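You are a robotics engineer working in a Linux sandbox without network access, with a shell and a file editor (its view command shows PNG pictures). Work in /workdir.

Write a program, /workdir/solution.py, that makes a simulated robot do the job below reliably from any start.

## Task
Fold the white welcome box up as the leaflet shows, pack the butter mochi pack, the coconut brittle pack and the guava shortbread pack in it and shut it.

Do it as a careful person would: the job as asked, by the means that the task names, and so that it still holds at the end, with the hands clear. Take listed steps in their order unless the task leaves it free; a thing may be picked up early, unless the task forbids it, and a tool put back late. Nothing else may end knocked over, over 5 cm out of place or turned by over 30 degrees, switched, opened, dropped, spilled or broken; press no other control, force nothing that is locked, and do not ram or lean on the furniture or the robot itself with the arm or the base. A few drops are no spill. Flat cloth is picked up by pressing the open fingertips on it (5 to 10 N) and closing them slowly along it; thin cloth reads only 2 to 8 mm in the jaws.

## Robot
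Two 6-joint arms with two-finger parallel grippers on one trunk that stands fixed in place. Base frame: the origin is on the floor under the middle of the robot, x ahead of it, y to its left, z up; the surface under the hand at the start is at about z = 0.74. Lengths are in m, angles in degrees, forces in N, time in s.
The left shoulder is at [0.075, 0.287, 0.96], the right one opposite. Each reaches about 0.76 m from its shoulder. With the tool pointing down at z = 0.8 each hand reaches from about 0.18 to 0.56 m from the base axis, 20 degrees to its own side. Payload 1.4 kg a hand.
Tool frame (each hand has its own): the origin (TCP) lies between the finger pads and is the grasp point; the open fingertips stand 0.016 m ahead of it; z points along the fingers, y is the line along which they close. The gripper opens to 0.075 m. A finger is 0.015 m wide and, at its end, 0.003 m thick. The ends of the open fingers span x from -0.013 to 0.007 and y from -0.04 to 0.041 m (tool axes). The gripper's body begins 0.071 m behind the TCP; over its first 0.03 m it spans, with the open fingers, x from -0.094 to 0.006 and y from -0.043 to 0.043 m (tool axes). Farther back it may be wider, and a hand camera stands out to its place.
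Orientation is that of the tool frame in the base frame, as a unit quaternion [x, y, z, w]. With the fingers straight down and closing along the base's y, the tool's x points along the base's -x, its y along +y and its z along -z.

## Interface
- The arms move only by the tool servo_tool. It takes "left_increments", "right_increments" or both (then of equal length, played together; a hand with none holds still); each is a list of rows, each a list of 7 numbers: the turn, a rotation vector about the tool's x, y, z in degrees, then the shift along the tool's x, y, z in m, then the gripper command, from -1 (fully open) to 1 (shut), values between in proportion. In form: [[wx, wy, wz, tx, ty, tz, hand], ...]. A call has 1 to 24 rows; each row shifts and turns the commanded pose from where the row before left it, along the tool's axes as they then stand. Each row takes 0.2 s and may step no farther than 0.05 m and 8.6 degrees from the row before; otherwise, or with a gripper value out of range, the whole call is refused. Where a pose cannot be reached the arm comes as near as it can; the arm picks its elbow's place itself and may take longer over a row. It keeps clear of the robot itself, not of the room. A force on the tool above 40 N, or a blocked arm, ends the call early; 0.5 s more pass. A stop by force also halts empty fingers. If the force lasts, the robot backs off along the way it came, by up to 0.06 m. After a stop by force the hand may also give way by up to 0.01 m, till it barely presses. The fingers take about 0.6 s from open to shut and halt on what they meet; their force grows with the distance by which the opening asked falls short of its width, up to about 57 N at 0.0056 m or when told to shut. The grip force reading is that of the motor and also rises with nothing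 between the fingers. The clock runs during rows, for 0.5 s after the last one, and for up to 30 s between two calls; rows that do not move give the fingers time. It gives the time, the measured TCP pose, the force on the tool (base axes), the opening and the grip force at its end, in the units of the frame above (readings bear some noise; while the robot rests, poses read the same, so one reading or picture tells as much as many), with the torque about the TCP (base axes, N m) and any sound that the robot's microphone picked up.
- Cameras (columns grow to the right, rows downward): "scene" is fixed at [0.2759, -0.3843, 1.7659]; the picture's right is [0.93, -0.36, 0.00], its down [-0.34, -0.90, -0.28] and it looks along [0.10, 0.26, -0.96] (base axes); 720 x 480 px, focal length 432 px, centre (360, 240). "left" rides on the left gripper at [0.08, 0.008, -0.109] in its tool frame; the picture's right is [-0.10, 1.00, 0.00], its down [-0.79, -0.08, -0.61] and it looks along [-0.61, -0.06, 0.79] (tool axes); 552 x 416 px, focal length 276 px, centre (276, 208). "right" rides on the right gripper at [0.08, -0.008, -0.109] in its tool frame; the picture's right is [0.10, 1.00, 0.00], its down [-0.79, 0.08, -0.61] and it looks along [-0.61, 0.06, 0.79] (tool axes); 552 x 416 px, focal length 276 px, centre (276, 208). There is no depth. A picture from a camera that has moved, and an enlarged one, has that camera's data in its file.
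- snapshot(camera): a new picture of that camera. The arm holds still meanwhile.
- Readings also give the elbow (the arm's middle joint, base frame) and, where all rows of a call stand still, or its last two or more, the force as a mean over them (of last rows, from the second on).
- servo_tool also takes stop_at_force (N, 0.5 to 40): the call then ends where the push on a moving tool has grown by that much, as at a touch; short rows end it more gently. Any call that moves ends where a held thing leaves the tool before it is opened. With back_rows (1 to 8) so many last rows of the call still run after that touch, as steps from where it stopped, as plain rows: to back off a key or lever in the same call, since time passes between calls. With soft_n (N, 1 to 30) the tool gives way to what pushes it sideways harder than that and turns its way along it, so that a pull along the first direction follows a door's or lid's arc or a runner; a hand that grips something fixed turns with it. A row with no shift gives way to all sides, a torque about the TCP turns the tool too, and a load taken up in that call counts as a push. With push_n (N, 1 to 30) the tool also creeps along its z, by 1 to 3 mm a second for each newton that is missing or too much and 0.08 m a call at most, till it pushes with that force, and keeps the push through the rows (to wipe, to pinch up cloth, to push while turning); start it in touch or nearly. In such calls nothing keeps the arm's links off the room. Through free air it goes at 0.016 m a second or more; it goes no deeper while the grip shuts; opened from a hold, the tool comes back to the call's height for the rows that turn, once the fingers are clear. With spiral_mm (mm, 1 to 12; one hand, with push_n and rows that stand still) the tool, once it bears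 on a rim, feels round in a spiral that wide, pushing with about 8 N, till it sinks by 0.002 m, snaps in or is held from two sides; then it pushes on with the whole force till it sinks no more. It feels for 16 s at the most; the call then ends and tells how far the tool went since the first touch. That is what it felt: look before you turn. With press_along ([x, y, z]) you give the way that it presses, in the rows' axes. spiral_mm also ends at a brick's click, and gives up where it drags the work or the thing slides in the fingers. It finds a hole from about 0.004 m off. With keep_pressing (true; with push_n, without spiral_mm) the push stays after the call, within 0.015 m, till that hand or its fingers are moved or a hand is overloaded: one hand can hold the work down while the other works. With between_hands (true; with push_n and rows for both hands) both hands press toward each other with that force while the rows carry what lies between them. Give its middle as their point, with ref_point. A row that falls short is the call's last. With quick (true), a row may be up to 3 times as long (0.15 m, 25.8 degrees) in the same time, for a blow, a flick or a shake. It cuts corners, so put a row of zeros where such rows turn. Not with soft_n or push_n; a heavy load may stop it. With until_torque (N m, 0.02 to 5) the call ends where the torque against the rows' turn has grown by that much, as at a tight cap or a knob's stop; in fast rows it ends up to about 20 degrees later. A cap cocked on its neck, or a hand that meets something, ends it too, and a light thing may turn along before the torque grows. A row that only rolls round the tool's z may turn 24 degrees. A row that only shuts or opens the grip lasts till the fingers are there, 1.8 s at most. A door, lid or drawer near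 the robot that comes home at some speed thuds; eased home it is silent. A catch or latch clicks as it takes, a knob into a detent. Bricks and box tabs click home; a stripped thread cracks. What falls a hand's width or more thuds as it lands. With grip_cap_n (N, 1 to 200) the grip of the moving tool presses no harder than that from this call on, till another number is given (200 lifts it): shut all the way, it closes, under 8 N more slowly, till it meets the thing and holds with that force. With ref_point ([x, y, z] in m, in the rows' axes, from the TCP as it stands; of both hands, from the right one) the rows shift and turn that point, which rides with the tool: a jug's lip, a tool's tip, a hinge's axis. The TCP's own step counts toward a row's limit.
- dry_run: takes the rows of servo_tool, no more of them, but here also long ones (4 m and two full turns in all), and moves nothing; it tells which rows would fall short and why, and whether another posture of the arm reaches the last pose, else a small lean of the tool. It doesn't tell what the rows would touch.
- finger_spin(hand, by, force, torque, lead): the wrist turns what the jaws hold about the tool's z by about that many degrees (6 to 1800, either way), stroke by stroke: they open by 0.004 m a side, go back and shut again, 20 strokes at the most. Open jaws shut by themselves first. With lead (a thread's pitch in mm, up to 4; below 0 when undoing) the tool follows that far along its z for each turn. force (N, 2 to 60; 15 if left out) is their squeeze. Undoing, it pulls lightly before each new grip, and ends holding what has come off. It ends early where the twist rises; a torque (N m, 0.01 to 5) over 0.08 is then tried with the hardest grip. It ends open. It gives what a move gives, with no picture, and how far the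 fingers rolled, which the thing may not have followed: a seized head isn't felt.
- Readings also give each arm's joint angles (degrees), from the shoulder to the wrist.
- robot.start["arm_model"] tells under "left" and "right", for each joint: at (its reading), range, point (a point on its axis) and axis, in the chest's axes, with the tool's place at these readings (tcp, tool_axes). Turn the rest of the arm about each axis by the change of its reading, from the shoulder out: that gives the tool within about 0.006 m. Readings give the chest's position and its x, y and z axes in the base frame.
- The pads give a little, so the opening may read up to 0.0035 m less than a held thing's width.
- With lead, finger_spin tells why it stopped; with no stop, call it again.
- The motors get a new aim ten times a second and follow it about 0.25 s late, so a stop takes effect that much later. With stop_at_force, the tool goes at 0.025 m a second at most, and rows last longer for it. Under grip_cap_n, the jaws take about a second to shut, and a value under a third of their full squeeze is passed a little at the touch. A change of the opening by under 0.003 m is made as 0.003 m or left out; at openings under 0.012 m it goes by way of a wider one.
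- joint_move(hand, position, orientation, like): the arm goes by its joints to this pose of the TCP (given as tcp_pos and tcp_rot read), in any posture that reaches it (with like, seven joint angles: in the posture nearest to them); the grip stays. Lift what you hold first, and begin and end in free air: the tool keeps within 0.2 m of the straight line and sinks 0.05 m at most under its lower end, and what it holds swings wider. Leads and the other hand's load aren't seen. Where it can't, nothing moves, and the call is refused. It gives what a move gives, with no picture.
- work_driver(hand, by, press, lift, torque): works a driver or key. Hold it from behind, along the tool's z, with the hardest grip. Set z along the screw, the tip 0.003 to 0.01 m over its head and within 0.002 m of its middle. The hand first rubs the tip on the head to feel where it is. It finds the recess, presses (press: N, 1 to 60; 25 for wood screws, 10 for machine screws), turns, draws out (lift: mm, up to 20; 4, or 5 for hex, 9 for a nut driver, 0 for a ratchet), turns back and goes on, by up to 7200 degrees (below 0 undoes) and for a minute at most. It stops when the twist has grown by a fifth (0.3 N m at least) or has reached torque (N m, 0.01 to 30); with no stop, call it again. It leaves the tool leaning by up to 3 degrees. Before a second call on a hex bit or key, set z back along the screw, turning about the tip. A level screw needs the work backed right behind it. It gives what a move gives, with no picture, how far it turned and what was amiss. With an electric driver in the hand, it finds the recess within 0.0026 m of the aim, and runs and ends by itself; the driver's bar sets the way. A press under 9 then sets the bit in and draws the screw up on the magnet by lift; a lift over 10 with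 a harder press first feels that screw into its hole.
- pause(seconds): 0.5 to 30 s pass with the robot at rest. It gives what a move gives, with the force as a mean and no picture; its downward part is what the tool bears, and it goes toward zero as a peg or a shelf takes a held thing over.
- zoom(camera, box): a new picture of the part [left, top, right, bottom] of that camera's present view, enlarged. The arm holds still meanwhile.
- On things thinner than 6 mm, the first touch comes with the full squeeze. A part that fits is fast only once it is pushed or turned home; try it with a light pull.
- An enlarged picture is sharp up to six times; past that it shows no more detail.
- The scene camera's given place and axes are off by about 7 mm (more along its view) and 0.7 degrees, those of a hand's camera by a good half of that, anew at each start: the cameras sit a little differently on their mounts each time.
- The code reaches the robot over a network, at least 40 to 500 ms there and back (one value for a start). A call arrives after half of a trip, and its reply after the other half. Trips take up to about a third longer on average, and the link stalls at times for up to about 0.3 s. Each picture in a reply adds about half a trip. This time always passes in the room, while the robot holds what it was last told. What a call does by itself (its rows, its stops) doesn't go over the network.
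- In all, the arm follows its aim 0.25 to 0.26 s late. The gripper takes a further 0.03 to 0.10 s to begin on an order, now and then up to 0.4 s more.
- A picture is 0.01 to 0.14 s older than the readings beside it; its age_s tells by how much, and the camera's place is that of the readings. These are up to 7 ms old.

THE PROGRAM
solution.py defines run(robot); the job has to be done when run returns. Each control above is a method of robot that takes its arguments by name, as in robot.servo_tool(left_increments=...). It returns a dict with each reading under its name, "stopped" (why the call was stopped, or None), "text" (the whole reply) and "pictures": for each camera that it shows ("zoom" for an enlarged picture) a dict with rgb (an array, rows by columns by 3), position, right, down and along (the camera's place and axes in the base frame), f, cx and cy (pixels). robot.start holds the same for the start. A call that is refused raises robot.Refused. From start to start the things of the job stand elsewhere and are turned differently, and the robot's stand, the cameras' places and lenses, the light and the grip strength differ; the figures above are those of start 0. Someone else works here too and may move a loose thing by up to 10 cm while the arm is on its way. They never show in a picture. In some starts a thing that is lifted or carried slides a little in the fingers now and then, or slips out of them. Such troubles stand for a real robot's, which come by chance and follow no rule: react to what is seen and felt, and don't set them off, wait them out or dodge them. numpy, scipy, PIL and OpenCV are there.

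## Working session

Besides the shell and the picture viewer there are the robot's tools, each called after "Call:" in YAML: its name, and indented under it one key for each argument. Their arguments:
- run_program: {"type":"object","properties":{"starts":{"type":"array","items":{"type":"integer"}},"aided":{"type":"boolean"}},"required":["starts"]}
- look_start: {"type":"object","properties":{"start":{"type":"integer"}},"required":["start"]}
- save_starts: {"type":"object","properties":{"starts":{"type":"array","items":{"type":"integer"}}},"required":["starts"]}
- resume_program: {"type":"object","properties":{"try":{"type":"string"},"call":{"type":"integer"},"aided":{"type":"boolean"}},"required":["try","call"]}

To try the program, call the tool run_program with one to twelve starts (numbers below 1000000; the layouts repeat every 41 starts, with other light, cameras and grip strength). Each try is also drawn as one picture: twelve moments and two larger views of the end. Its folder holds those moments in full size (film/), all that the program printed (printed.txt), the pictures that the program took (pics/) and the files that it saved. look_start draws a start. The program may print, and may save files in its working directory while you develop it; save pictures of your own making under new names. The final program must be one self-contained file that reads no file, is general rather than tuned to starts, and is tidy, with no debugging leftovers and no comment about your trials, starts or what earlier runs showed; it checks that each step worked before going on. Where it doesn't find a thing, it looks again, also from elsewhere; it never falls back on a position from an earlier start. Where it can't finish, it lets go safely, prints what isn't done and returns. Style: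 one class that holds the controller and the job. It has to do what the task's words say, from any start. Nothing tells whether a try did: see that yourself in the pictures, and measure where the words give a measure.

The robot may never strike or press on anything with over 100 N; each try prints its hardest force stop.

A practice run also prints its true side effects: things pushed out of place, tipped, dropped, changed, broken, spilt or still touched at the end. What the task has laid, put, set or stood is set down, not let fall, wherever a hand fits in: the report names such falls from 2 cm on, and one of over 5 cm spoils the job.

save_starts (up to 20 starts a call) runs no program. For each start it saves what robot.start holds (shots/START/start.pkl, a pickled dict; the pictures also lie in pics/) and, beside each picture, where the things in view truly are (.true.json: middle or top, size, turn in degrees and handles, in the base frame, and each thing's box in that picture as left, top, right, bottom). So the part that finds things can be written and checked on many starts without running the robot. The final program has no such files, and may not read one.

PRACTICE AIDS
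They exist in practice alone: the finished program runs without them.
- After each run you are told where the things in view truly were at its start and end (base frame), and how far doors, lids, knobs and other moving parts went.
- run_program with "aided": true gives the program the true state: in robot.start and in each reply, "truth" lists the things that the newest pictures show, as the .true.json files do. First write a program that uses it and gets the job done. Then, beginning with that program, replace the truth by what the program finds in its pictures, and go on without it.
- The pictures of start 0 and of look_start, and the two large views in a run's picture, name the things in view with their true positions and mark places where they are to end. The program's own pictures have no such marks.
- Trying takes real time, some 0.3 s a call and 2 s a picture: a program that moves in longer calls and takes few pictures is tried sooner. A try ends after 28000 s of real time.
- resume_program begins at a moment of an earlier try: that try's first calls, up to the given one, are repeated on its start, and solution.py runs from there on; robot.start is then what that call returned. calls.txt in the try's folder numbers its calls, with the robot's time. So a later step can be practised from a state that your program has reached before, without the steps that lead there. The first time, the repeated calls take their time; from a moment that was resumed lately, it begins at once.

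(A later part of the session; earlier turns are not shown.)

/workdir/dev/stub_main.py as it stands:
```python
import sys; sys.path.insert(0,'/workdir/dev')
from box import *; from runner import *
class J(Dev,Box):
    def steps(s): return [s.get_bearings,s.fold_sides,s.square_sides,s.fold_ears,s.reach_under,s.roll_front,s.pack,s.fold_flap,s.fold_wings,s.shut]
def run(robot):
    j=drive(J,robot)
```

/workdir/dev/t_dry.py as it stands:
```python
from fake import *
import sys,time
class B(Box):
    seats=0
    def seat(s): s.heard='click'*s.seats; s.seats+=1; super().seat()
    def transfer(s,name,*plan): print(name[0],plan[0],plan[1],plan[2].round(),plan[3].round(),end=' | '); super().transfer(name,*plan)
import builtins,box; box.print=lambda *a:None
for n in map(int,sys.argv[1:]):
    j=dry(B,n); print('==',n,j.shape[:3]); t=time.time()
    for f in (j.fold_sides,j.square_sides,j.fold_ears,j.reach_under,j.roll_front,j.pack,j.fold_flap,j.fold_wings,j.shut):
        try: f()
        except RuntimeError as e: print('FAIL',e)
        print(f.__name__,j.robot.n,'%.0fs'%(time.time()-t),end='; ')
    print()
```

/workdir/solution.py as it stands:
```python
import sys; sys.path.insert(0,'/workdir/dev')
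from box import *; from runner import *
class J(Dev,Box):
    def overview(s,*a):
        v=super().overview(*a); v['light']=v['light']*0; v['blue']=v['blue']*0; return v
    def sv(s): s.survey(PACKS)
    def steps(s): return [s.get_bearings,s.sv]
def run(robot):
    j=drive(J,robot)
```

Call:
run_program:
  starts: [52,56,50,46]
  aided: true

```text
start 52: the program ran to its end; ended at 298 s after 93 calls; force stops 0; side effects: none; picture: runs/106_start52/film.png
truly, at the start (base frame, m): white welcome box middle [0.452, -0.168, 0.741], turned 175.0 degrees; butter mochi pack middle [0.276, 0.094, 0.751], turned 176.0 degrees; white welcome box inside top [0.452, -0.17, 0.743], turned 175.0 degrees; coconut brittle pack middle [0.421, 0.2, 0.749], turned 88.0 degrees; guava shortbread pack middle [0.383, 0.111, 0.75], turned -101.0 degrees; white welcome box right side middle [0.341, -0.16, 0.741], turned to 0.0 degrees (shut 90.0, open 0.0); white welcome box right front ear middle [0.351, -0.042, 0.741], turned to -0.0 degrees (shut 90.0, open 0.0); white welcome box right back ear middle [0.333, -0.274, 0.741], turned to 0.0 degrees (shut 90.0, open 0.0); white welcome box front wall middle [0.461, -0.053, 0.741], turned to -0.0 degrees (shut 90.0, open 0.0); white welcome box wall top middle [0.463, -0.026, 0.741], turned to -0.0 degrees (shut 90.0, open 0.0); white welcome box inner wall middle [0.465, 0.001, 0.741], turned to 0.0 degrees (shut 90.0, open 0.0); white welcome box back wall middle [0.443, -0.284, 0.741], turned to -0.0 degrees (shut 90.0, open 0.0); white welcome box left side middle [0.562, -0.177, 0.741], turned to 0.0 degrees (shut 90.0, open 0.0); white welcome box left front ear middle [0.571, -0.06, 0.741],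 turned to -0.0 degrees (shut 90.0, open 0.0); white welcome box right lid wing middle [0.333, -0.389, 0.741], turned to 0.0 degrees (shut 90.0, open 0.0); white welcome box left back ear middle [0.553, -0.292, 0.741], turned to 0.0 degrees (shut 90.0, open 0.0)
truly, at the end (base frame, m): white welcome box middle [0.452, -0.168, 0.741], turned 175.0 degrees; butter mochi pack middle [0.276, 0.094, 0.751], turned 176.0 degrees; white welcome box inside top [0.452, -0.17, 0.743], turned 175.0 degrees; coconut brittle pack middle [0.421, 0.2, 0.749], turned 88.0 degrees; guava shortbread pack middle [0.383, 0.111, 0.75], turned -101.0 degrees; white welcome box right lid wing middle [0.333, -0.389, 0.741], turned to 0.0 degrees (shut 90.0, open 0.0); white welcome box right back ear middle [0.333, -0.274, 0.741], turned to 0.0 degrees (shut 90.0, open 0.0); white welcome box lid middle [0.434, -0.394, 0.741], turned to 0.0 degrees (shut 90.0, open 0.0); white welcome box lid flap middle [0.426, -0.499, 0.741], turned to 0.0 degrees (shut 90.0, open 0.0); white welcome box back wall middle [0.443, -0.284, 0.741], turned to -0.0 degrees (shut 90.0, open 0.0); white welcome box left lid wing middle [0.534, -0.405, 0.741], turned to 0.0 degrees (shut 90.0, open 0.0); white welcome box right side middle [0.341, -0.16, 0.741], turned to 0.0 degrees (shut 90.0, open 0.0); red syrup bottle middle [0.51, -0.615, 0.803], turned -94.0 degrees; white welcome box left back ear middle [0.553, -0.292, 0.741], turned to 0.0 degrees (shut 90.0, open 0.0); blue syrup bottle middle [0.51, -0.697, 0.803], turned -87.0 degrees
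truly, parts that move: white welcome box right side turns from 90 (shut) to 0 (open) degrees: 0 at the start, 0 to 0 on the way, 0 at the end; white welcome box right front ear turns from 90 (shut) to 0 (open) degrees: -0 at the start, -0 to -0 on the way, -0 at the end; white welcome box right back ear turns from 90 (shut) to 0 (open) degrees: 0 at the start, 0 to 0 on the way, 0 at the end; white welcome box front wall turns from 90 (shut) to 0 (open) degrees: -0 at the start, -0 to -0 on the way, -0 at the end; white welcome box wall top turns from 90 (shut) to 0 (open) degrees: -0 at the start, -0 to -0 on the way, -0 at the end; white welcome box inner wall turns from 90 (shut) to 0 (open) degrees: 0 at the start, 0 to 0 on the way, 0 at the end; white welcome box back wall turns from 90 (shut) to 0 (open) degrees: -0 at the start, -0 to -0 on the way, -0 at the end; white welcome box left side turns from 90 (shut) to 0 (open) degrees: 0 at the start, 0 to 0 on the way, 0 at the end
get_bearings@89 sv@93
 [93] t298 [0.452, -0.168] 175.0

start 56: the program ran to its end; ended at 154 s after 53 calls; force stops 0; side effects: none; picture: runs/106_start56/film.png
truly, at the start (base frame, m): white welcome box middle [0.379, -0.133, 0.741], turned -174.0 degrees; butter mochi pack middle [0.296, 0.124, 0.751], turned -60.0 degrees; white welcome box inside top [0.379, -0.135, 0.743], turned -174.0 degrees; coconut brittle pack middle [0.488, 0.18, 0.749], turned -93.0 degrees; guava shortbread pack middle [0.526, 0.082, 0.75], turned -81.0 degrees; white welcome box right side middle [0.269, -0.144, 0.741], turned to 0.0 degrees (shut 90.0, open 0.0); white welcome box right front ear middle [0.257, -0.027, 0.741], turned to -0.0 degrees (shut 90.0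, open 0.0); white welcome box front wall middle [0.367, -0.018, 0.741], turned to -0.0 degrees (shut 90.0, open 0.0); white welcome box wall top middle [0.364, 0.009, 0.741], turned to -0.0 degrees (shut 90.0, open 0.0); white welcome box inner wall middle [0.361, 0.036, 0.741], turned to 0.0 degrees (shut 90.0, open 0.0); white welcome box right back ear middle [0.28, -0.259, 0.741], turned to 0.0 degrees (shut 90.0, open 0.0); white welcome box back wall middle [0.39, -0.248, 0.741], turned to -0.0 degrees (shut 90.0, open 0.0); white welcome box left side middle [0.489, -0.122, 0.741], turned to 0.0 degrees (shut 90.0, open 0.0); white welcome box left front ear middle [0.477, -0.005, 0.741], turned to -0.0 degrees (shut 90.0, open 0.0); white welcome box left back ear middle [0.5, -0.236, 0.741], turned to 0.0 degrees (shut 90.0, open 0.0); white welcome box lid middle [0.402, -0.358, 0.741], turned to 0.0 degrees (shut 90.0, open 0.0)
truly, at the end (base frame, m): white welcome box middle [0.379, -0.133, 0.741], turned -174.0 degrees; butter mochi pack middle [0.296, 0.124, 0.751], turned -60.0 degrees; white welcome box inside top [0.379, -0.135, 0.743], turned -174.0 degrees; coconut brittle pack middle [0.488, 0.18, 0.749], turned -93.0 degrees; guava shortbread pack middle [0.526, 0.082, 0.75], turned -81.0 degrees; white welcome box right lid wing middle [0.302, -0.372, 0.741], turned to 0.0 degrees (shut 90.0, open 0.0); white welcome box right back ear middle [0.28, -0.259, 0.741], turned to 0.0 degrees (shut 90.0, open 0.0); white welcome box lid middle [0.402, -0.358, 0.741], turned to 0.0 degrees (shut 90.0, open 0.0); white welcome box lid flap middle [0.412, -0.464, 0.741], turned to 0.0 degrees (shut 90.0, open 0.0); white welcome box back wall middle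 [0.39, -0.248, 0.741], turned to -0.0 degrees (shut 90.0, open 0.0); white welcome box left lid wing middle [0.502, -0.351, 0.741], turned to 0.0 degrees (shut 90.0, open 0.0); white welcome box right side middle [0.269, -0.144, 0.741], turned to 0.0 degrees (shut 90.0, open 0.0); red syrup bottle middle [0.51, -0.615, 0.803], turned -94.0 degrees; white welcome box left back ear middle [0.5, -0.236, 0.741], turned to 0.0 degrees (shut 90.0, open 0.0); blue syrup bottle middle [0.51, -0.697, 0.803], turned -87.0 degrees; white welcome box left side middle [0.489, -0.122, 0.741], turned to 0.0 degrees (shut 90.0, open 0.0)
truly, parts that move: white welcome box right side turns from 90 (shut) to 0 (open) degrees: 0 at the start, 0 to 0 on the way, 0 at the end; white welcome box right front ear turns from 90 (shut) to 0 (open) degrees: -0 at the start, -0 to -0 on the way, -0 at the end; white welcome box front wall turns from 90 (shut) to 0 (open) degrees: -0 at the start, -0 to -0 on the way, -0 at the end; white welcome box wall top turns from 90 (shut) to 0 (open) degrees: -0 at the start, -0 to -0 on the way, -0 at the end; white welcome box inner wall turns from 90 (shut) to 0 (open) degrees: 0 at the start, 0 to 0 on the way, 0 at the end; white welcome box right back ear turns from 90 (shut) to 0 (open) degrees: 0 at the start, 0 to 0 on the way, 0 at the end; white welcome box back wall turns from 90 (shut) to 0 (open) degrees: -0 at the start, -0 to -0 on the way, -0 at the end; white welcome box left side turns from 90 (shut) to 0 (open) degrees: 0 at the start, 0 to 0 on the way, 0 at the end
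get_bearings@49 sv@53
 [53] t154 [0.379, -0.133] -174.0

start 50: the program ran to its end; ended at 254 s after 83 calls; force stops 0; side effects: none; picture: runs/106_start50/film.png
truly, at the start (base frame, m): white welcome box middle [0.467, -0.248, 0.741], turned 146.0 degrees; butter mochi pack middle [0.394, 0.123, 0.751], turned -70.0 degrees; white welcome box inside top [0.466, -0.249, 0.743], turned 146.0 degrees; coconut brittle pack middle [0.563, 0.129, 0.749], turned -93.0 degrees; guava shortbread pack middle [0.549, 0.024, 0.75], turned -109.0 degrees; white welcome box right back ear middle [0.311, -0.283, 0.741], turned to 0.0 degrees (shut 90.0, open 0.0); white welcome box right side middle [0.375, -0.186, 0.741], turned to 0.0 degrees (shut 90.0, open 0.0); white welcome box back wall middle [0.403, -0.344, 0.741], turned to -0.0 degrees (shut 90.0, open 0.0); white welcome box right lid wing middle [0.256, -0.383, 0.741], turned to 0.0 degrees (shut 90.0, open 0.0); white welcome box right front ear middle [0.44, -0.089, 0.741], turned to -0.0 degrees (shut 90.0, open 0.0); white welcome box lid middle [0.342, -0.436, 0.741], turned to 0.0 degrees (shut 90.0, open 0.0); white welcome box front wall middle [0.531, -0.151, 0.741], turned to -0.0 degrees (shut 90.0, open 0.0); white welcome box left back ear middle [0.495, -0.405, 0.741], turned to 0.0 degrees (shut 90.0, open 0.0); white welcome box wall top middle [0.546, -0.128, 0.741], turned to -0.0 degrees (shut 90.0, open 0.0); white welcome box left side middle [0.559, -0.309, 0.741], turned to 0.0 degrees (shut 90.0, open 0.0); white welcome box inner wall middle [0.561, -0.106, 0.741], turned to 0.0 degrees (shut 90.0, open 0.0)
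truly, at the end (base frame, m): white welcome box middle [0.467, -0.248, 0.741], turned 146.0 degrees; butter mochi pack middle [0.394, 0.123, 0.751], turned -70.0 degrees; white welcome box inside top [0.466, -0.249, 0.743], turned 146.0 degrees; coconut brittle pack middle [0.563, 0.129, 0.749], turned -93.0 degrees; guava shortbread pack middle [0.549, 0.024, 0.75], turned -109.0 degrees; white welcome box right lid wing middle [0.256, -0.383, 0.741], turned to 0.0 degrees (shut 90.0, open 0.0); white welcome box lid middle [0.342, -0.436, 0.741], turned to 0.0 degrees (shut 90.0, open 0.0); white welcome box lid flap middle [0.283, -0.525, 0.741], turned to 0.0 degrees (shut 90.0, open 0.0); white welcome box right back ear middle [0.311, -0.283, 0.741], turned to 0.0 degrees (shut 90.0, open 0.0); white welcome box back wall middle [0.403, -0.344, 0.741], turned to -0.0 degrees (shut 90.0, open 0.0); white welcome box left lid wing middle [0.424, -0.495, 0.741], turned to 0.0 degrees (shut 90.0, open 0.0); white welcome box left back ear middle [0.495, -0.405, 0.741], turned to 0.0 degrees (shut 90.0, open 0.0); white welcome box right side middle [0.375, -0.186, 0.741], turned to 0.0 degrees (shut 90.0, open 0.0); white welcome box left side middle [0.559, -0.309, 0.741], turned to 0.0 degrees (shut 90.0, open 0.0); red syrup bottle middle [0.56, -0.665, 0.803], turned -94.0 degrees
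truly, parts that move: white welcome box right back ear turns from 90 (shut) to 0 (open) degrees: 0 at the start, 0 to 0 on the way, 0 at the end; white welcome box right side turns from 90 (shut) to 0 (open) degrees: 0 at the start, 0 to 0 on the way, 0 at the end; white welcome box back wall turns from 90 (shut) to 0 (open) degrees: -0 at the start, -0 to -0 on the way, -0 at the end; white welcome box right lid wing turns from 90 (shut) to 0 (open) degrees: 0 at the start, 0 to 0 on the way, 0 at the end; white welcome box right front ear turns from 90 (shut) to 0 (open) degrees: -0 at the start, -0 to -0 on the way, -0 at the end; white welcome box lid turns from 90 (shut) to 0 (open) degrees: 0 at the start, 0 to 0 on the way, 0 at the end; white welcome box front wall turns from 90 (shut) to 0 (open) degrees: -0 at the start, -0 to -0 on the way, -0 at the end; white welcome box left back ear turns from 90 (shut) to 0 (open) degrees: 0 at the start, 0 to 0 on the way, 0 at the end
get_bearings@79 sv@83
 [83] t254 [0.467, -0.248] 146.0

start 46: the program ran to its end; ended at 247 s after 91 calls; force stops 0; side effects: none; picture: runs/106_start46/film.png
truly, at the start (base frame, m): white welcome box middle [0.519, -0.19, 0.741], turned 170.0 degrees; butter mochi pack middle [0.431, 0.134, 0.751], turned 91.0 degrees; white welcome box inside top [0.519, -0.191, 0.743], turned 170.0 degrees; coconut brittle pack middle [0.577, 0.183, 0.749], turned -99.0 degrees; guava shortbread pack middle [0.583, 0.083, 0.75], turned -98.0 degrees; white welcome box right front ear middle [0.43, -0.056, 0.741], turned to -0.0 degrees (shut 90.0, open 0.0); white welcome box right side middle [0.41, -0.171, 0.741], turned to 0.0 degrees (shut 90.0, open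 0.0); white welcome box right back ear middle [0.391, -0.285, 0.741], turned to 0.0 degrees (shut 90.0, open 0.0); white welcome box front wall middle [0.538, -0.076, 0.741], turned to -0.0 degrees (shut 90.0, open 0.0); white welcome box wall top middle [0.543, -0.049, 0.741], turned to -0.0 degrees (shut 90.0, open 0.0); white welcome box inner wall middle [0.547, -0.022, 0.741], turned to 0.0 degrees (shut 90.0, open 0.0); white welcome box back wall middle [0.5, -0.304, 0.741], turned to -0.0 degrees (shut 90.0, open 0.0); white welcome box right lid wing middle [0.382, -0.399, 0.741], turned to 0.0 degrees (shut 90.0, open 0.0)
truly, at the end (base frame, m): white welcome box middle [0.519, -0.19, 0.741], turned 170.0 degrees; butter mochi pack middle [0.431, 0.134, 0.751], turned 91.0 degrees; white welcome box inside top [0.519, -0.191, 0.743], turned 170.0 degrees; coconut brittle pack middle [0.577, 0.183, 0.749], turned -99.0 degrees; guava shortbread pack middle [0.583, 0.083, 0.75], turned -98.0 degrees; white welcome box right lid wing middle [0.382, -0.399, 0.741], turned to 0.0 degrees (shut 90.0, open 0.0); white welcome box right back ear middle [0.391, -0.285, 0.741], turned to 0.0 degrees (shut 90.0, open 0.0); white welcome box lid middle [0.482, -0.413, 0.741], turned to 0.0 degrees (shut 90.0, open 0.0); white welcome box lid flap middle [0.464, -0.517, 0.741], turned to 0.0 degrees (shut 90.0, open 0.0); white welcome box back wall middle [0.5, -0.304, 0.741], turned to -0.0 degrees (shut 90.0, open 0.0); white welcome box right side middle [0.41, -0.171, 0.741], turned to 0.0 degrees (shut 90.0, open 0.0); white welcome box left lid wing middle [0.58, -0.433, 0.741], turned to 0.0 degrees (shut 90.0, open 0.0); white welcome box left back ear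 middle [0.609, -0.322, 0.741], turned to 0.0 degrees (shut 90.0, open 0.0); red syrup bottle middle [0.61, -0.615, 0.803], turned -94.0 degrees
truly, parts that move: white welcome box right front ear turns from 90 (shut) to 0 (open) degrees: -0 at the start, -0 to -0 on the way, -0 at the end; white welcome box right side turns from 90 (shut) to 0 (open) degrees: 0 at the start, 0 to 0 on the way, 0 at the end; white welcome box right back ear turns from 90 (shut) to 0 (open) degrees: 0 at the start, 0 to 0 on the way, 0 at the end; white welcome box front wall turns from 90 (shut) to 0 (open) degrees: -0 at the start, -0 to -0 on the way, -0 at the end; white welcome box wall top turns from 90 (shut) to 0 (open) degrees: -0 at the start, -0 to -0 on the way, -0 at the end; white welcome box inner wall turns from 90 (shut) to 0 (open) degrees: 0 at the start, 0 to 0 on the way, 0 at the end; white welcome box back wall turns from 90 (shut) to 0 (open) degrees: -0 at the start, -0 to -0 on the way, -0 at the end; white welcome box right lid wing turns from 90 (shut) to 0 (open) degrees: 0 at the start, 0 to 0 on the way, 0 at the end
get_bearings@87 sv@91
 [91] t247 [0.519, -0.19] 170.0
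```

```bash
cd /workdir; cat runs/106_*/log.txt | cut -c1-420
```

```text
   blank [ 290. -366.  126.] 0.0;    blank [ 513.6 -202.6  167.8] 0.8924260183229429; 0.94 0.94 0.94 0.91 0.91 0.94 0.93 0.96 0.91 0.95 0.91 0.91 0.93 0.95 0.94    blank [ 354.1 -381.1  116.8] 0.0;    blank [ 515.1 -189.6  170.9] 0.8938917824726873; 0.94 0.93 0.93 0.92 0.90 0.94 0.94 0.96 0.92 0.95 0.91 0.91 0.92 0.95 0.94    blank [ 354.6 -381.2  116.8] 0.0;    blank [ 515.6 -189.7  170.9] 0.892843601557565; 
== get_bearings [87] t238 [0.519, -0.19] 170.0  
 Pc(568,186,170)e(-8,3,0) Pb(423,138,0)e(-7,4,0) Pg(574,86,172)e(-8,3,0)
== sv [91] t247 [0.519, -0.19] 170.0  
   blank [ 290. -366.  126.] 0.0;    blank [ 463.2 -250.   146.1] 0.8692848529327076; 0.94 0.93 0.93 0.89 0.91 0.93 0.92 0.91 0.90 0.90 0.89 0.90 0.91 0.91    blank [ 309.9 -483.1   92.9] 0.0;    blank [ 472.  -243.4  146.8] 0.8689541337907017; 0.94 0.92 0.93 0.89 0.91 0.93 0.93 0.90 0.90 0.90 0.90 0.90 0.91 0.91    blank [ 310.  -482.8   92.9] 0.0;    blank [ 471.8 -242.9  146.9] 0.8718524509394728; 
== get_bearings [79] t243 [0.467, -0.248] 146.0  
 Pg(545,31,161)e(-3,7,0) Pc(559,135,178)e(-3,6,1) Pb(391,129,20)e(-2,6,0)
== sv [83] t254 [0.467, -0.248] 146.0  
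   blank [ 290. -390.  126.] 0.0;    blank [ 447.2 -160.2  178.2] 0.8830499654786668; 0.93 0.92 0.92 0.90 0.85 0.94 0.94 0.90 0.91 0.93 0.89 0.93 0.85 0.90 0.95 0.92    blank [ 277.7 -405.4  121.4] 0.0;    blank [ 439.1 -166.   175.4] 0.8864834111858991; 0.93 0.92 0.92 0.90 0.85 0.94 0.94 0.90 0.91 0.93 0.89 0.94 0.85 0.90 0.95 0.91    blank [ 277.8 -405.4  121.4] 0.0;    blank [ 439.3 -165.9  175.5] 0.88657858635284
== get_bearings [89] t287 [0.452, -0.168] 175.0  
 Pb(260,100,85)e(-15,6,0) Pg(372,115,168)e(-10,4,0) Pc(407,205,177)e(-13,5,0)
== sv [93] t298 [0.452, -0.168] 175.0  
   blank [ 290. -342.  126.] 0.0;    blank [ 370.4 -137.3  187.3] 0.8819468847625701; 0.93 0.91 0.92 0.89 0.85 0.94 0.92 0.94 0.90 0.92  >>28 left : row 10 (row 10: the arm would meet the robot's body; short by 0.008 m and 7.0 degrees)
0.82 0.88 0.88 0.82 0.89 0.91    blank [ 216.  -324.7  131.9] 0.0;    blank [ 377.5 -132.9  186.2] 0.881254894169956; 
== get_bearings [49] t144 [0.379, -0.133] -174.0  
 Pb(292,127,30)e(-3,3,0) Pg(520,86,8)e(-5,4,0) Pc(483,183,177)e(-4,3,0)
== sv [53] t154 [0.379, -0.133] -174.0  
```

```bash
cd /workdir; cp dev/stub_main.py solution.py; cd dev; timeout 300 python t_dry.py 11 2>&1 | cut -c1-400 | tail -8; df -h /workdir | tail -1
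```

```text
== 11 [ 452. -168.  175.]
fold_sides 126 2s; square_sides 198 3s; fold_ears 278 4s; reach_under 299 4s; roll_front 426 5s; b right [0, 0, 0] [276.  94. 266.] [ 433. -133.  180.] | c left [0, 0, 0] [421. 200. 178.] [430. -18. 180.] | c right [0, 0, 0] [430. -18. 180.] [ 433. -184.  180.] | g right [10, 0, 0] [383. 111. 169.] [ 433. -226.  180.] | pack 511 9s; fold_flap 577 10s; fold_wings 752 13s; shut 886 15s; 
/dev/vda        252G  5.4G   76G   7% /
```

Call:
run_program:
  starts: [43,48,52,56,44,46,47,50,53,54,57,58]
  aided: true

```text
start 43: the program ran to its end; ended at 1704 s after 1182 calls; force stops 1, the hardest at 48 N; side effects: none; picture: runs/107_start43/film.png
truly, at the start (base frame, m): white welcome box middle [0.478, -0.1, 0.741], turned 169.0 degrees; butter mochi pack middle [0.445, 0.218, 0.751], turned -91.0 degrees; white welcome box inside top [0.478, -0.102, 0.743], turned 169.0 degrees; coconut brittle pack middle [0.611, 0.229, 0.749], turned -109.0 degrees; guava shortbread pack middle [0.529, 0.146, 0.75], turned -87.0 degrees; white welcome box right side middle [0.369, -0.078, 0.741], turned to 0.0 degrees (shut 90.0, open 0.0); white welcome box right back ear middle [0.347, -0.191, 0.741], turned to 0.0 degrees (shut 90.0, open 0.0); white welcome box right front ear middle [0.392, 0.037, 0.741], turned to -0.0 degrees (shut 90.0, open 0.0); white welcome box inner wall middle [0.511, 0.067, 0.741], turned to 0.0 degrees (shut 90.0, open 0.0); white welcome box wall top middle [0.506, 0.041, 0.741], turned to -0.0 degrees (shut 90.0, open 0.0); white welcome box front wall middle [0.501, 0.014, 0.741], turned to -0.0 degrees (shut 90.0, open 0.0); white welcome box back wall middle [0.455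, -0.213, 0.741], turned to -0.0 degrees (shut 90.0, open 0.0); white welcome box right lid wing middle [0.334, -0.305, 0.741], turned to 0.0 degrees (shut 90.0, open 0.0); white welcome box lid middle [0.434, -0.322, 0.741], turned to 0.0 degrees (shut 90.0, open 0.0); white welcome box left side middle [0.587, -0.121, 0.741], turned to 0.0 degrees (shut 90.0, open 0.0); white welcome box left front ear middle [0.609, -0.006, 0.741], turned to -0.0 degrees (shut 90.0, open 0.0)
truly, at the end (base frame, m): white welcome box middle [0.426, -0.058, 0.741], turned 176.0 degrees; butter mochi pack middle [0.44, -0.015, 0.754], turned -96.0 degrees; white welcome box inside top [0.426, -0.06, 0.743], turned 176.0 degrees; coconut brittle pack middle [0.436, -0.058, 0.752], turned -96.0 degrees; white welcome box right back ear middle [0.361, -0.142, 0.765], turned to 89.6 degrees (shut 90.0, open 0.0); white welcome box back wall middle [0.419, -0.15, 0.766], turned to 87.5 degrees (shut 90.0, open 0.0); white welcome box left back ear middle [0.479, -0.151, 0.765], turned to 89.4 degrees (shut 90.0, open 0.0); white welcome box right lid wing middle [0.345, -0.056, 0.769], turned to 92.3 degrees (shut 90.0, open 0.0); red syrup bottle middle [0.61, -0.565, 0.803], turned -94.0 degrees; white welcome box right side middle [0.341, -0.052, 0.766], turned to 91.6 degrees (shut 90.0, open 0.0); white welcome box lid middle [0.426, -0.065, 0.787], turned to 93.8 degrees (shut 90.0, open 0.0)
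truly, parts that move: white welcome box right side turns from 90 (shut) to 0 (open) degrees: 0 at the start, 0 to 160.7 on the way, 91.6 at the end; white welcome box right back ear turns from 90 (shut) to 0 (open) degrees: 0 at the start, -77.9 to 158.2 on the way, 89.6 at the end; white welcome box right front ear turns from 90 (shut) to 0 (open) degrees: -0 at the start, -78 to 155.9 on the way, 89.6 at the end; white welcome box inner wall turns from 90 (shut) to 0 (open) degrees: 0 at the start, 0 to 112 on the way, 86.9 at the end; white welcome box wall top turns from 90 (shut) to 0 (open) degrees: -0 at the start, -0 to 97.9 on the way, 92.2 at the end; white welcome box front wall turns from 90 (shut) to 0 (open) degrees: -0 at the start, -0 to 90.6 on the way, 89.4 at the end; white welcome box back wall turns from 90 (shut) to 0 (open) degrees: -0 at the start, -0.4 to 90.5 on the way, 87.5 at the end; white welcome box right lid wing turns from 90 (shut) to 0 (open) degrees: 0 at the start, 0 to 165.4 on the way, 92.3 at the end
get_bearings@41 fold_sides@288 square_sides@390 fold_ears@495 reach_under@522 roll_front@596 pack@725 fold_flap@800 fold_wings@1089 shut@1182
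 [1182] t1704 [0.426, -0.058] 176.0  bw=88 fw=89 iw=87 lbe=89 lfe=90 llw=100 ls=90 l=94 lf=86 rbe=90 rfe=90 rlw=92 rs=92 wt=92

start 48: the program ran to its end; ended at 1361 s after 700 calls; force stops 0; side effects: none; picture: runs/107_start48/film.png
truly, at the start (base frame, m): white welcome box middle [0.433, -0.182, 0.741], turned -157.0 degrees; butter mochi pack middle [0.389, 0.157, 0.751], turned 85.0 degrees; white welcome box inside top [0.433, -0.183, 0.743], turned -157.0 degrees; coconut brittle pack middle [0.534, 0.199, 0.749], turned -95.0 degrees; guava shortbread pack middle [0.563, 0.099, 0.75], turned 105.0 degrees; white welcome box right front ear middle [0.285, -0.116, 0.741], turned to -0.0 degrees (shut 90.0, open 0.0); white welcome box front wall middle [0.388, -0.075, 0.741], turned to -0.0 degrees (shut 90.0, open 0.0); white welcome box wall top middle [0.377, -0.05, 0.741], turned to -0.0 degrees (shut 90.0, open 0.0); white welcome box inner wall middle [0.367, -0.025, 0.741], turned to 0.0 degrees (shut 90.0, open 0.0); white welcome box right side middle [0.331, -0.225, 0.741], turned to 0.0 degrees (shut 90.0, open 0.0); white welcome box left front ear middle [0.489, -0.03, 0.741], turned to -0.0 degrees (shut 90.0, open 0.0); white welcome box left side middle [0.535, -0.139, 0.741], turned to 0.0 degrees (shut 90.0, open 0.0); white welcome box right back ear middle [0.376, -0.331, 0.741], turned to 0.0 degrees (shut 90.0, open 0.0); white welcome box back wall middle [0.478, -0.288, 0.741], turned to -0.0 degrees (shut 90.0, open 0.0); white welcome box left back ear middle [0.579, -0.245, 0.741], turned to 0.0 degrees (shut 90.0, open 0.0); white welcome box right lid wing middle [0.429, -0.432, 0.741], turned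 to 0.0 degrees (shut 90.0, open 0.0)
truly, at the end (base frame, m): white welcome box middle [0.437, -0.182, 0.742], turned -178.0 degrees; butter mochi pack middle [0.389, 0.157, 0.751], turned 85.0 degrees; white welcome box inside top [0.437, -0.184, 0.743], turned -178.0 degrees; coconut brittle pack middle [0.534, 0.199, 0.749], turned -95.0 degrees; guava shortbread pack middle [0.563, 0.099, 0.75], turned 105.0 degrees; white welcome box right lid wing middle [0.343, -0.414, 0.742], turned to 1.2 degrees (shut 90.0, open 0.0); white welcome box wall top middle [0.434, -0.093, 0.789], turned to 93.0 degrees (shut 90.0, open 0.0); white welcome box front wall middle [0.434, -0.09, 0.766], turned to 89.4 degrees (shut 90.0, open 0.0); white welcome box right front ear middle [0.377, -0.095, 0.765], turned to 89.6 degrees (shut 90.0, open 0.0); white welcome box right back ear middle [0.38, -0.272, 0.765], turned to 89.7 degrees (shut 90.0, open 0.0); white welcome box inner wall middle [0.434, -0.097, 0.766], turned to 86.2 degrees (shut 90.0, open 0.0); white welcome box lid middle [0.444, -0.408, 0.741], turned to -0.0 degrees (shut 90.0, open 0.0); white welcome box left front ear middle [0.491, -0.092, 0.765], turned to 89.6 degrees (shut 90.0, open 0.0); white welcome box lid flap middle [0.447, -0.514, 0.742], turned to 0.4 degrees (shut 90.0, open 0.0); white welcome box back wall middle [0.441, -0.298, 0.742], turned to -0.0 degrees (shut 90.0, open 0.0); white welcome box right side middle [0.351, -0.185, 0.766], turned to 90.1 degrees (shut 90.0, open 0.0)
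truly, parts that move: white welcome box right front ear turns from 90 (shut) to 0 (open) degrees: -0 at the start, -77 to 155.8 on the way, 89.6 at the end; white welcome box front wall turns from 90 (shut) to 0 (open) degrees: -0 at the start, -0.8 to 91.2 on the way, 89.4 at the end; white welcome box wall top turns from 90 (shut) to 0 (open) degrees: -0 at the start, -0 to 98.2 on the way, 93 at the end; white welcome box inner wall turns from 90 (shut) to 0 (open) degrees: 0 at the start, 0 to 109.9 on the way, 86.2 at the end; white welcome box right side turns from 90 (shut) to 0 (open) degrees: 0 at the start, 0 to 160.4 on the way, 90.1 at the end; white welcome box left front ear turns from 90 (shut) to 0 (open) degrees: -0 at the start, -75.5 to 158 on the way, 89.6 at the end; white welcome box left side turns from 90 (shut) to 0 (open) degrees: 0 at the start, 0 to 159.9 on the way, 90.5 at the end; white welcome box right back ear turns from 90 (shut) to 0 (open) degrees: 0 at the start, -76.9 to 155.2 on the way, 89.7 at the end
get_bearings@42 fold_sides@285 square_sides@394 fold_ears@503 reach_under@530 roll_front@606 FAIL the butter mochi pack and the coconut brittle pack and the guava shortbread pack could not be packed
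 [700] t1360 [0.437, -0.182] -178.0  fw=89 iw=86 lbe=91 lfe=90 ls=90 rbe=90 rfe=90 rs=90 wt=93

start 52: the program ran to its end; ended at 2369 s after 1283 calls; force stops 1, the hardest at 40 N; side effects: none; picture: runs/107_start52/film.png
truly, at the start (base frame, m): white welcome box middle [0.452, -0.168, 0.741], turned 175.0 degrees; butter mochi pack middle [0.276, 0.094, 0.751], turned 176.0 degrees; white welcome box inside top [0.452, -0.17, 0.743], turned 175.0 degrees; coconut brittle pack middle [0.421, 0.2, 0.749], turned 88.0 degrees; guava shortbread pack middle [0.383, 0.111, 0.75], turned -101.0 degrees; white welcome box right side middle [0.341, -0.16, 0.741], turned to 0.0 degrees (shut 90.0, open 0.0); white welcome box right front ear middle [0.351, -0.042, 0.741], turned to -0.0 degrees (shut 90.0, open 0.0); white welcome box right back ear middle [0.333, -0.274, 0.741], turned to 0.0 degrees (shut 90.0, open 0.0); white welcome box front wall middle [0.461, -0.053, 0.741], turned to -0.0 degrees (shut 90.0, open 0.0); white welcome box wall top middle [0.463, -0.026, 0.741], turned to -0.0 degrees (shut 90.0, open 0.0); white welcome box inner wall middle [0.465, 0.001, 0.741], turned to 0.0 degrees (shut 90.0, open 0.0); white welcome box back wall middle [0.443, -0.284, 0.741], turned to -0.0 degrees (shut 90.0, open 0.0); white welcome box left side middle [0.562, -0.177, 0.741], turned to 0.0 degrees (shut 90.0, open 0.0); white welcome box left front ear middle [0.571, -0.06, 0.741], turned to -0.0 degrees (shut 90.0, open 0.0); white welcome box right lid wing middle [0.333, -0.389, 0.741], turned to 0.0 degrees (shut 90.0, open 0.0); white welcome box left back ear middle [0.553, -0.292, 0.741], turned to 0.0 degrees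 (shut 90.0, open 0.0)
truly, at the end (base frame, m): white welcome box middle [0.456, -0.077, 0.741], turned -176.0 degrees; butter mochi pack middle [0.454, -0.034, 0.754], turned 94.0 degrees; white welcome box inside top [0.456, -0.078, 0.743], turned -176.0 degrees; coconut brittle pack middle [0.462, -0.077, 0.752], turned 93.0 degrees; guava shortbread pack middle [0.466, -0.127, 0.753], turned -85.0 degrees; red syrup bottle middle [0.51, -0.615, 0.803], turned -94.0 degrees; white welcome box right back ear middle [0.403, -0.169, 0.766], turned to 89.4 degrees (shut 90.0, open 0.0); white welcome box back wall middle [0.463, -0.169, 0.766], turned to 87.5 degrees (shut 90.0, open 0.0); blue syrup bottle middle [0.51, -0.697, 0.803], turned -87.0 degrees; white welcome box right lid wing middle [0.376, -0.087, 0.768], turned to 95.1 degrees (shut 90.0, open 0.0); white welcome box right side middle [0.37, -0.083, 0.766], turned to 89.8 degrees (shut 90.0, open 0.0); white welcome box left back ear middle [0.522, -0.161, 0.765], turned to 89.4 degrees (shut 90.0, open 0.0); white welcome box lid middle [0.457, -0.084, 0.787], turned to 94.0 degrees (shut 90.0, open 0.0)
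truly, parts that move: white welcome box right side turns from 90 (shut) to 0 (open) degrees: 0 at the start, 0 to 161.2 on the way, 89.8 at the end; white welcome box right front ear turns from 90 (shut) to 0 (open) degrees: -0 at the start, -78.9 to 154.1 on the way, 89.6 at the end; white welcome box right back ear turns from 90 (shut) to 0 (open) degrees: 0 at the start, -78.9 to 161.3 on the way, 89.4 at the end; white welcome box front wall turns from 90 (shut) to 0 (open) degrees: -0 at the start, -0 to 90.6 on the way, 89.4 at the end; white welcome box wall top turns from 90 (shut) to 0 (open) degrees: -0 at the start, -0 to 97.7 on the way, 93.1 at the end; white welcome box inner wall turns from 90 (shut) to 0 (open) degrees: 0 at the start, 0 to 109.8 on the way, 86.1 at the end; white welcome box back wall turns from 90 (shut) to 0 (open) degrees: -0 at the start, -0.5 to 90.6 on the way, 87.5 at the end; white welcome box left side turns from 90 (shut) to 0 (open) degrees: 0 at the start, 0 to 162.1 on the way, 90.3 at the end
get_bearings@42 fold_sides@319 square_sides@454 fold_ears@562 reach_under@591 roll_front@667 pack@782 fold_flap@856 fold_wings@1191 shut@1283
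 [1283] t2368 [0.456, -0.077] -176.0  bw=88 fw=89 iw=86 lbe=89 lfe=90 llw=97 ls=90 l=94 lf=86 rbe=89 rfe=90 rlw=95 rs=90 wt=93

start 56: the program ran to its end; ended at 1932 s after 1249 calls; force stops 0; side effects: none; picture: runs/107_start56/film.png
truly, at the start (base frame, m): white welcome box middle [0.379, -0.133, 0.741], turned -174.0 degrees; butter mochi pack middle [0.296, 0.124, 0.751], turned -60.0 degrees; white welcome box inside top [0.379, -0.135, 0.743], turned -174.0 degrees; coconut brittle pack middle [0.488, 0.18, 0.749], turned -93.0 degrees; guava shortbread pack middle [0.526, 0.082, 0.75], turned -81.0 degrees; white welcome box right side middle [0.269, -0.144, 0.741], turned to 0.0 degrees (shut 90.0, open 0.0); white welcome box right front ear middle [0.257, -0.027, 0.741], turned to -0.0 degrees (shut 90.0, open 0.0); white welcome box front wall middle [0.367, -0.018, 0.741], turned to -0.0 degrees (shut 90.0, open 0.0); white welcome box wall top middle [0.364, 0.009, 0.741], turned to -0.0 degrees (shut 90.0, open 0.0); white welcome box inner wall middle [0.361, 0.036, 0.741], turned to 0.0 degrees (shut 90.0, open 0.0); white welcome box right back ear middle [0.28, -0.259, 0.741], turned to 0.0 degrees (shut 90.0, open 0.0); white welcome box back wall middle [0.39, -0.248, 0.741], turned to -0.0 degrees (shut 90.0, open 0.0); white welcome box left side middle [0.489, -0.122, 0.741], turned to 0.0 degrees (shut 90.0, open 0.0); white welcome box left front ear middle [0.477, -0.005, 0.741], turned to -0.0 degrees (shut 90.0, open 0.0); white welcome box left back ear middle [0.5, -0.236, 0.741], turned to 0.0 degrees (shut 90.0, open 0.0); white welcome box lid middle [0.402, -0.358, 0.741], turned to 0.0 degrees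 (shut 90.0, open 0.0)
truly, at the end (base frame, m): white welcome box middle [0.442, -0.078, 0.741], turned 180.0 degrees; butter mochi pack middle [0.449, -0.031, 0.754], turned -90.0 degrees; white welcome box inside top [0.442, -0.079, 0.743], turned 180.0 degrees; white welcome box right back ear middle [0.382, -0.166, 0.766], turned to 89.4 degrees (shut 90.0, open 0.0); red syrup bottle middle [0.51, -0.615, 0.803], turned -94.0 degrees; white welcome box back wall middle [0.442, -0.17, 0.766], turned to 87.5 degrees (shut 90.0, open 0.0); white welcome box right lid wing middle [0.363, -0.081, 0.768], turned to 96.7 degrees (shut 90.0, open 0.0); white welcome box right side middle [0.356, -0.077, 0.766], turned to 89.8 degrees (shut 90.0, open 0.0); blue syrup bottle middle [0.51, -0.697, 0.803], turned -87.0 degrees; white welcome box lid middle [0.442, -0.085, 0.787], turned to 94.0 degrees (shut 90.0, open 0.0)
truly, parts that move: white welcome box right side turns from 90 (shut) to 0 (open) degrees: 0 at the start, 0 to 160.8 on the way, 89.8 at the end; white welcome box right front ear turns from 90 (shut) to 0 (open) degrees: -0 at the start, -78.3 to 154.4 on the way, 89.6 at the end; white welcome box front wall turns from 90 (shut) to 0 (open) degrees: -0 at the start, -0.1 to 90.7 on the way, 89.4 at the end; white welcome box wall top turns from 90 (shut) to 0 (open) degrees: -0 at the start, -0 to 98 on the way, 93.8 at the end; white welcome box inner wall turns from 90 (shut) to 0 (open) degrees: 0 at the start, 0 to 108.7 on the way, 85.3 at the end; white welcome box right back ear turns from 90 (shut) to 0 (open) degrees: 0 at the start, -78.3 to 155.9 on the way, 89.4 at the end; white welcome box back wall turns from 90 (shut) to 0 (open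) degrees: -0 at the start, -0.4 to 90.5 on the way, 87.5 at the end; white welcome box left side turns from 90 (shut) to 0 (open) degrees: 0 at the start, 0 to 161.5 on the way, 90.4 at the end
get_bearings@43 fold_sides@321 square_sides@430 fold_ears@542 reach_under@569 roll_front@644 pack@774 fold_flap@850 fold_wings@1156 shut@1249
 [1249] t1932 [0.442, -0.078] 180.0  bw=88 fw=89 iw=85 lbe=90 lfe=90 llw=95 ls=90 l=94 lf=86 rbe=89 rfe=90 rlw=97 rs=90 wt=94

start 44: the program ran to its end; ended at 2185 s after 1218 calls; force stops 2, the hardest at 50 N; side effects: none; picture: runs/107_start44/film.png
truly, at the start (base frame, m): white welcome box middle [0.464, -0.207, 0.741], turned 154.0 degrees; butter mochi pack middle [0.381, 0.003, 0.751], turned 142.0 degrees; white welcome box inside top [0.463, -0.209, 0.743], turned 154.0 degrees; coconut brittle pack middle [0.549, 0.1, 0.749], turned -106.0 degrees; guava shortbread pack middle [0.527, 0.026, 0.75], turned 94.0 degrees; white welcome box right back ear middle [0.314, -0.263, 0.741], turned to 0.0 degrees (shut 90.0, open 0.0); white welcome box right side middle [0.364, -0.159, 0.741], turned to 0.0 degrees (shut 90.0, open 0.0); white welcome box back wall middle [0.413, -0.312, 0.741], turned to 0.0 degrees (shut 90.0, open 0.0); white welcome box right lid wing middle [0.273, -0.37, 0.741], turned to 0.0 degrees (shut 90.0, open 0.0); white welcome box right front ear middle [0.416, -0.053, 0.741], turned to -0.0 degrees (shut 90.0, open 0.0); white welcome box lid middle [0.365, -0.411, 0.741], turned to 0.0 degrees (shut 90.0, open 0.0); white welcome box front wall middle [0.514, -0.103, 0.741], turned to -0.0 degrees (shut 90.0, open 0.0); white welcome box left back ear middle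 [0.513, -0.359, 0.741], turned to 0.0 degrees (shut 90.0, open 0.0); white welcome box left side middle [0.563, -0.256, 0.741], turned to 0.0 degrees (shut 90.0, open 0.0); white welcome box wall top middle [0.526, -0.078, 0.741], turned to -0.0 degrees (shut 90.0, open 0.0); white welcome box left lid wing middle [0.455, -0.458, 0.741], turned to 0.0 degrees (shut 90.0, open 0.0)
truly, at the end (base frame, m): white welcome box middle [0.43, -0.136, 0.741], turned 173.0 degrees; butter mochi pack middle [0.449, -0.093, 0.754], turned 82.0 degrees; white welcome box inside top [0.43, -0.138, 0.743], turned 173.0 degrees; coconut brittle pack middle [0.44, -0.136, 0.752], turned -98.0 degrees; guava shortbread pack middle [0.437, -0.187, 0.753], turned 83.0 degrees; white welcome box right back ear middle [0.361, -0.217, 0.765], turned to 89.5 degrees (shut 90.0, open 0.0); white welcome box back wall middle [0.419, -0.228, 0.766], turned to 87.5 degrees (shut 90.0, open 0.0); white welcome box left back ear middle [0.479, -0.231, 0.765], turned to 89.4 degrees (shut 90.0, open 0.0); white welcome box right lid wing middle [0.349, -0.131, 0.767], turned to 92.9 degrees (shut 90.0, open 0.0); white welcome box right side middle [0.345, -0.126, 0.766], turned to 91.6 degrees (shut 90.0, open 0.0); white welcome box lid middle [0.429, -0.143, 0.786], turned to 94.6 degrees (shut 90.0, open 0.0); white welcome box left lid wing middle [0.509, -0.15, 0.768], turned to 97.2 degrees (shut 90.0, open 0.0); white welcome box left side middle [0.516, -0.146, 0.766], turned to 90.2 degrees (shut 90.0, open 0.0)
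truly, parts that move: white welcome box right back ear turns from 90 (shut) to 0 (open) degrees: 0 at the start, -78.6 to 158.9 on the way, 89.5 at the end; white welcome box right side turns from 90 (shut) to 0 (open) degrees: 0 at the start, 0 to 160.9 on the way, 91.6 at the end; white welcome box back wall turns from 90 (shut) to 0 (open) degrees: 0 at the start, -0.8 to 90.5 on the way, 87.5 at the end; white welcome box right lid wing turns from 90 (shut) to 0 (open) degrees: 0 at the start, 0 to 162.3 on the way, 92.9 at the end; white welcome box right front ear turns from 90 (shut) to 0 (open) degrees: -0 at the start, -78.7 to 153.4 on the way, 89.6 at the end; white welcome box lid turns from 90 (shut) to 0 (open) degrees: 0 at the start, -1.7 to 94.6 on the way, 94.6 at the end; white welcome box front wall turns from 90 (shut) to 0 (open) degrees: -0 at the start, -0 to 91.3 on the way, 89.4 at the end; white welcome box left back ear turns from 90 (shut) to 0 (open) degrees: 0 at the start, -78.9 to 159.2 on the way, 89.4 at the end
get_bearings@39 fold_sides@314 square_sides@476 fold_ears@585 reach_under@612 roll_front@684 pack@819 fold_flap@893 fold_wings@1125 shut@1218
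 [1218] t2185 [0.43, -0.136] 173.0  bw=88 fw=89 iw=85 lbe=89 lfe=90 llw=97 ls=90 l=95 lf=85 rbe=90 rfe=90 rlw=93 rs=92 wt=94

start 46: the program ran to its end; ended at 1682 s after 1180 calls; force stops 0; side effects: none; picture: runs/107_start46/film.png
truly, at the start (base frame, m): white welcome box middle [0.519, -0.19, 0.741], turned 170.0 degrees; butter mochi pack middle [0.431, 0.134, 0.751], turned 91.0 degrees; white welcome box inside top [0.519, -0.191, 0.743], turned 170.0 degrees; coconut brittle pack middle [0.577, 0.183, 0.749], turned -99.0 degrees; guava shortbread pack middle [0.583, 0.083, 0.75], turned -98.0 degrees; white welcome box right front ear middle [0.43, -0.056, 0.741], turned to -0.0 degrees (shut 90.0, open 0.0); white welcome box right side middle [0.41, -0.171, 0.741], turned to 0.0 degrees (shut 90.0, open 0.0); white welcome box right back ear middle [0.391, -0.285, 0.741], turned to 0.0 degrees (shut 90.0, open 0.0); white welcome box front wall middle [0.538, -0.076, 0.741], turned to -0.0 degrees (shut 90.0, open 0.0); white welcome box wall top middle [0.543, -0.049, 0.741], turned to -0.0 degrees (shut 90.0, open 0.0); white welcome box inner wall middle [0.547, -0.022, 0.741], turned to 0.0 degrees (shut 90.0, open 0.0); white welcome box back wall middle [0.5, -0.304, 0.741], turned to -0.0 degrees (shut 90.0, open 0.0); white welcome box right lid wing middle [0.382, -0.399, 0.741], turned to 0.0 degrees (shut 90.0, open 0.0)
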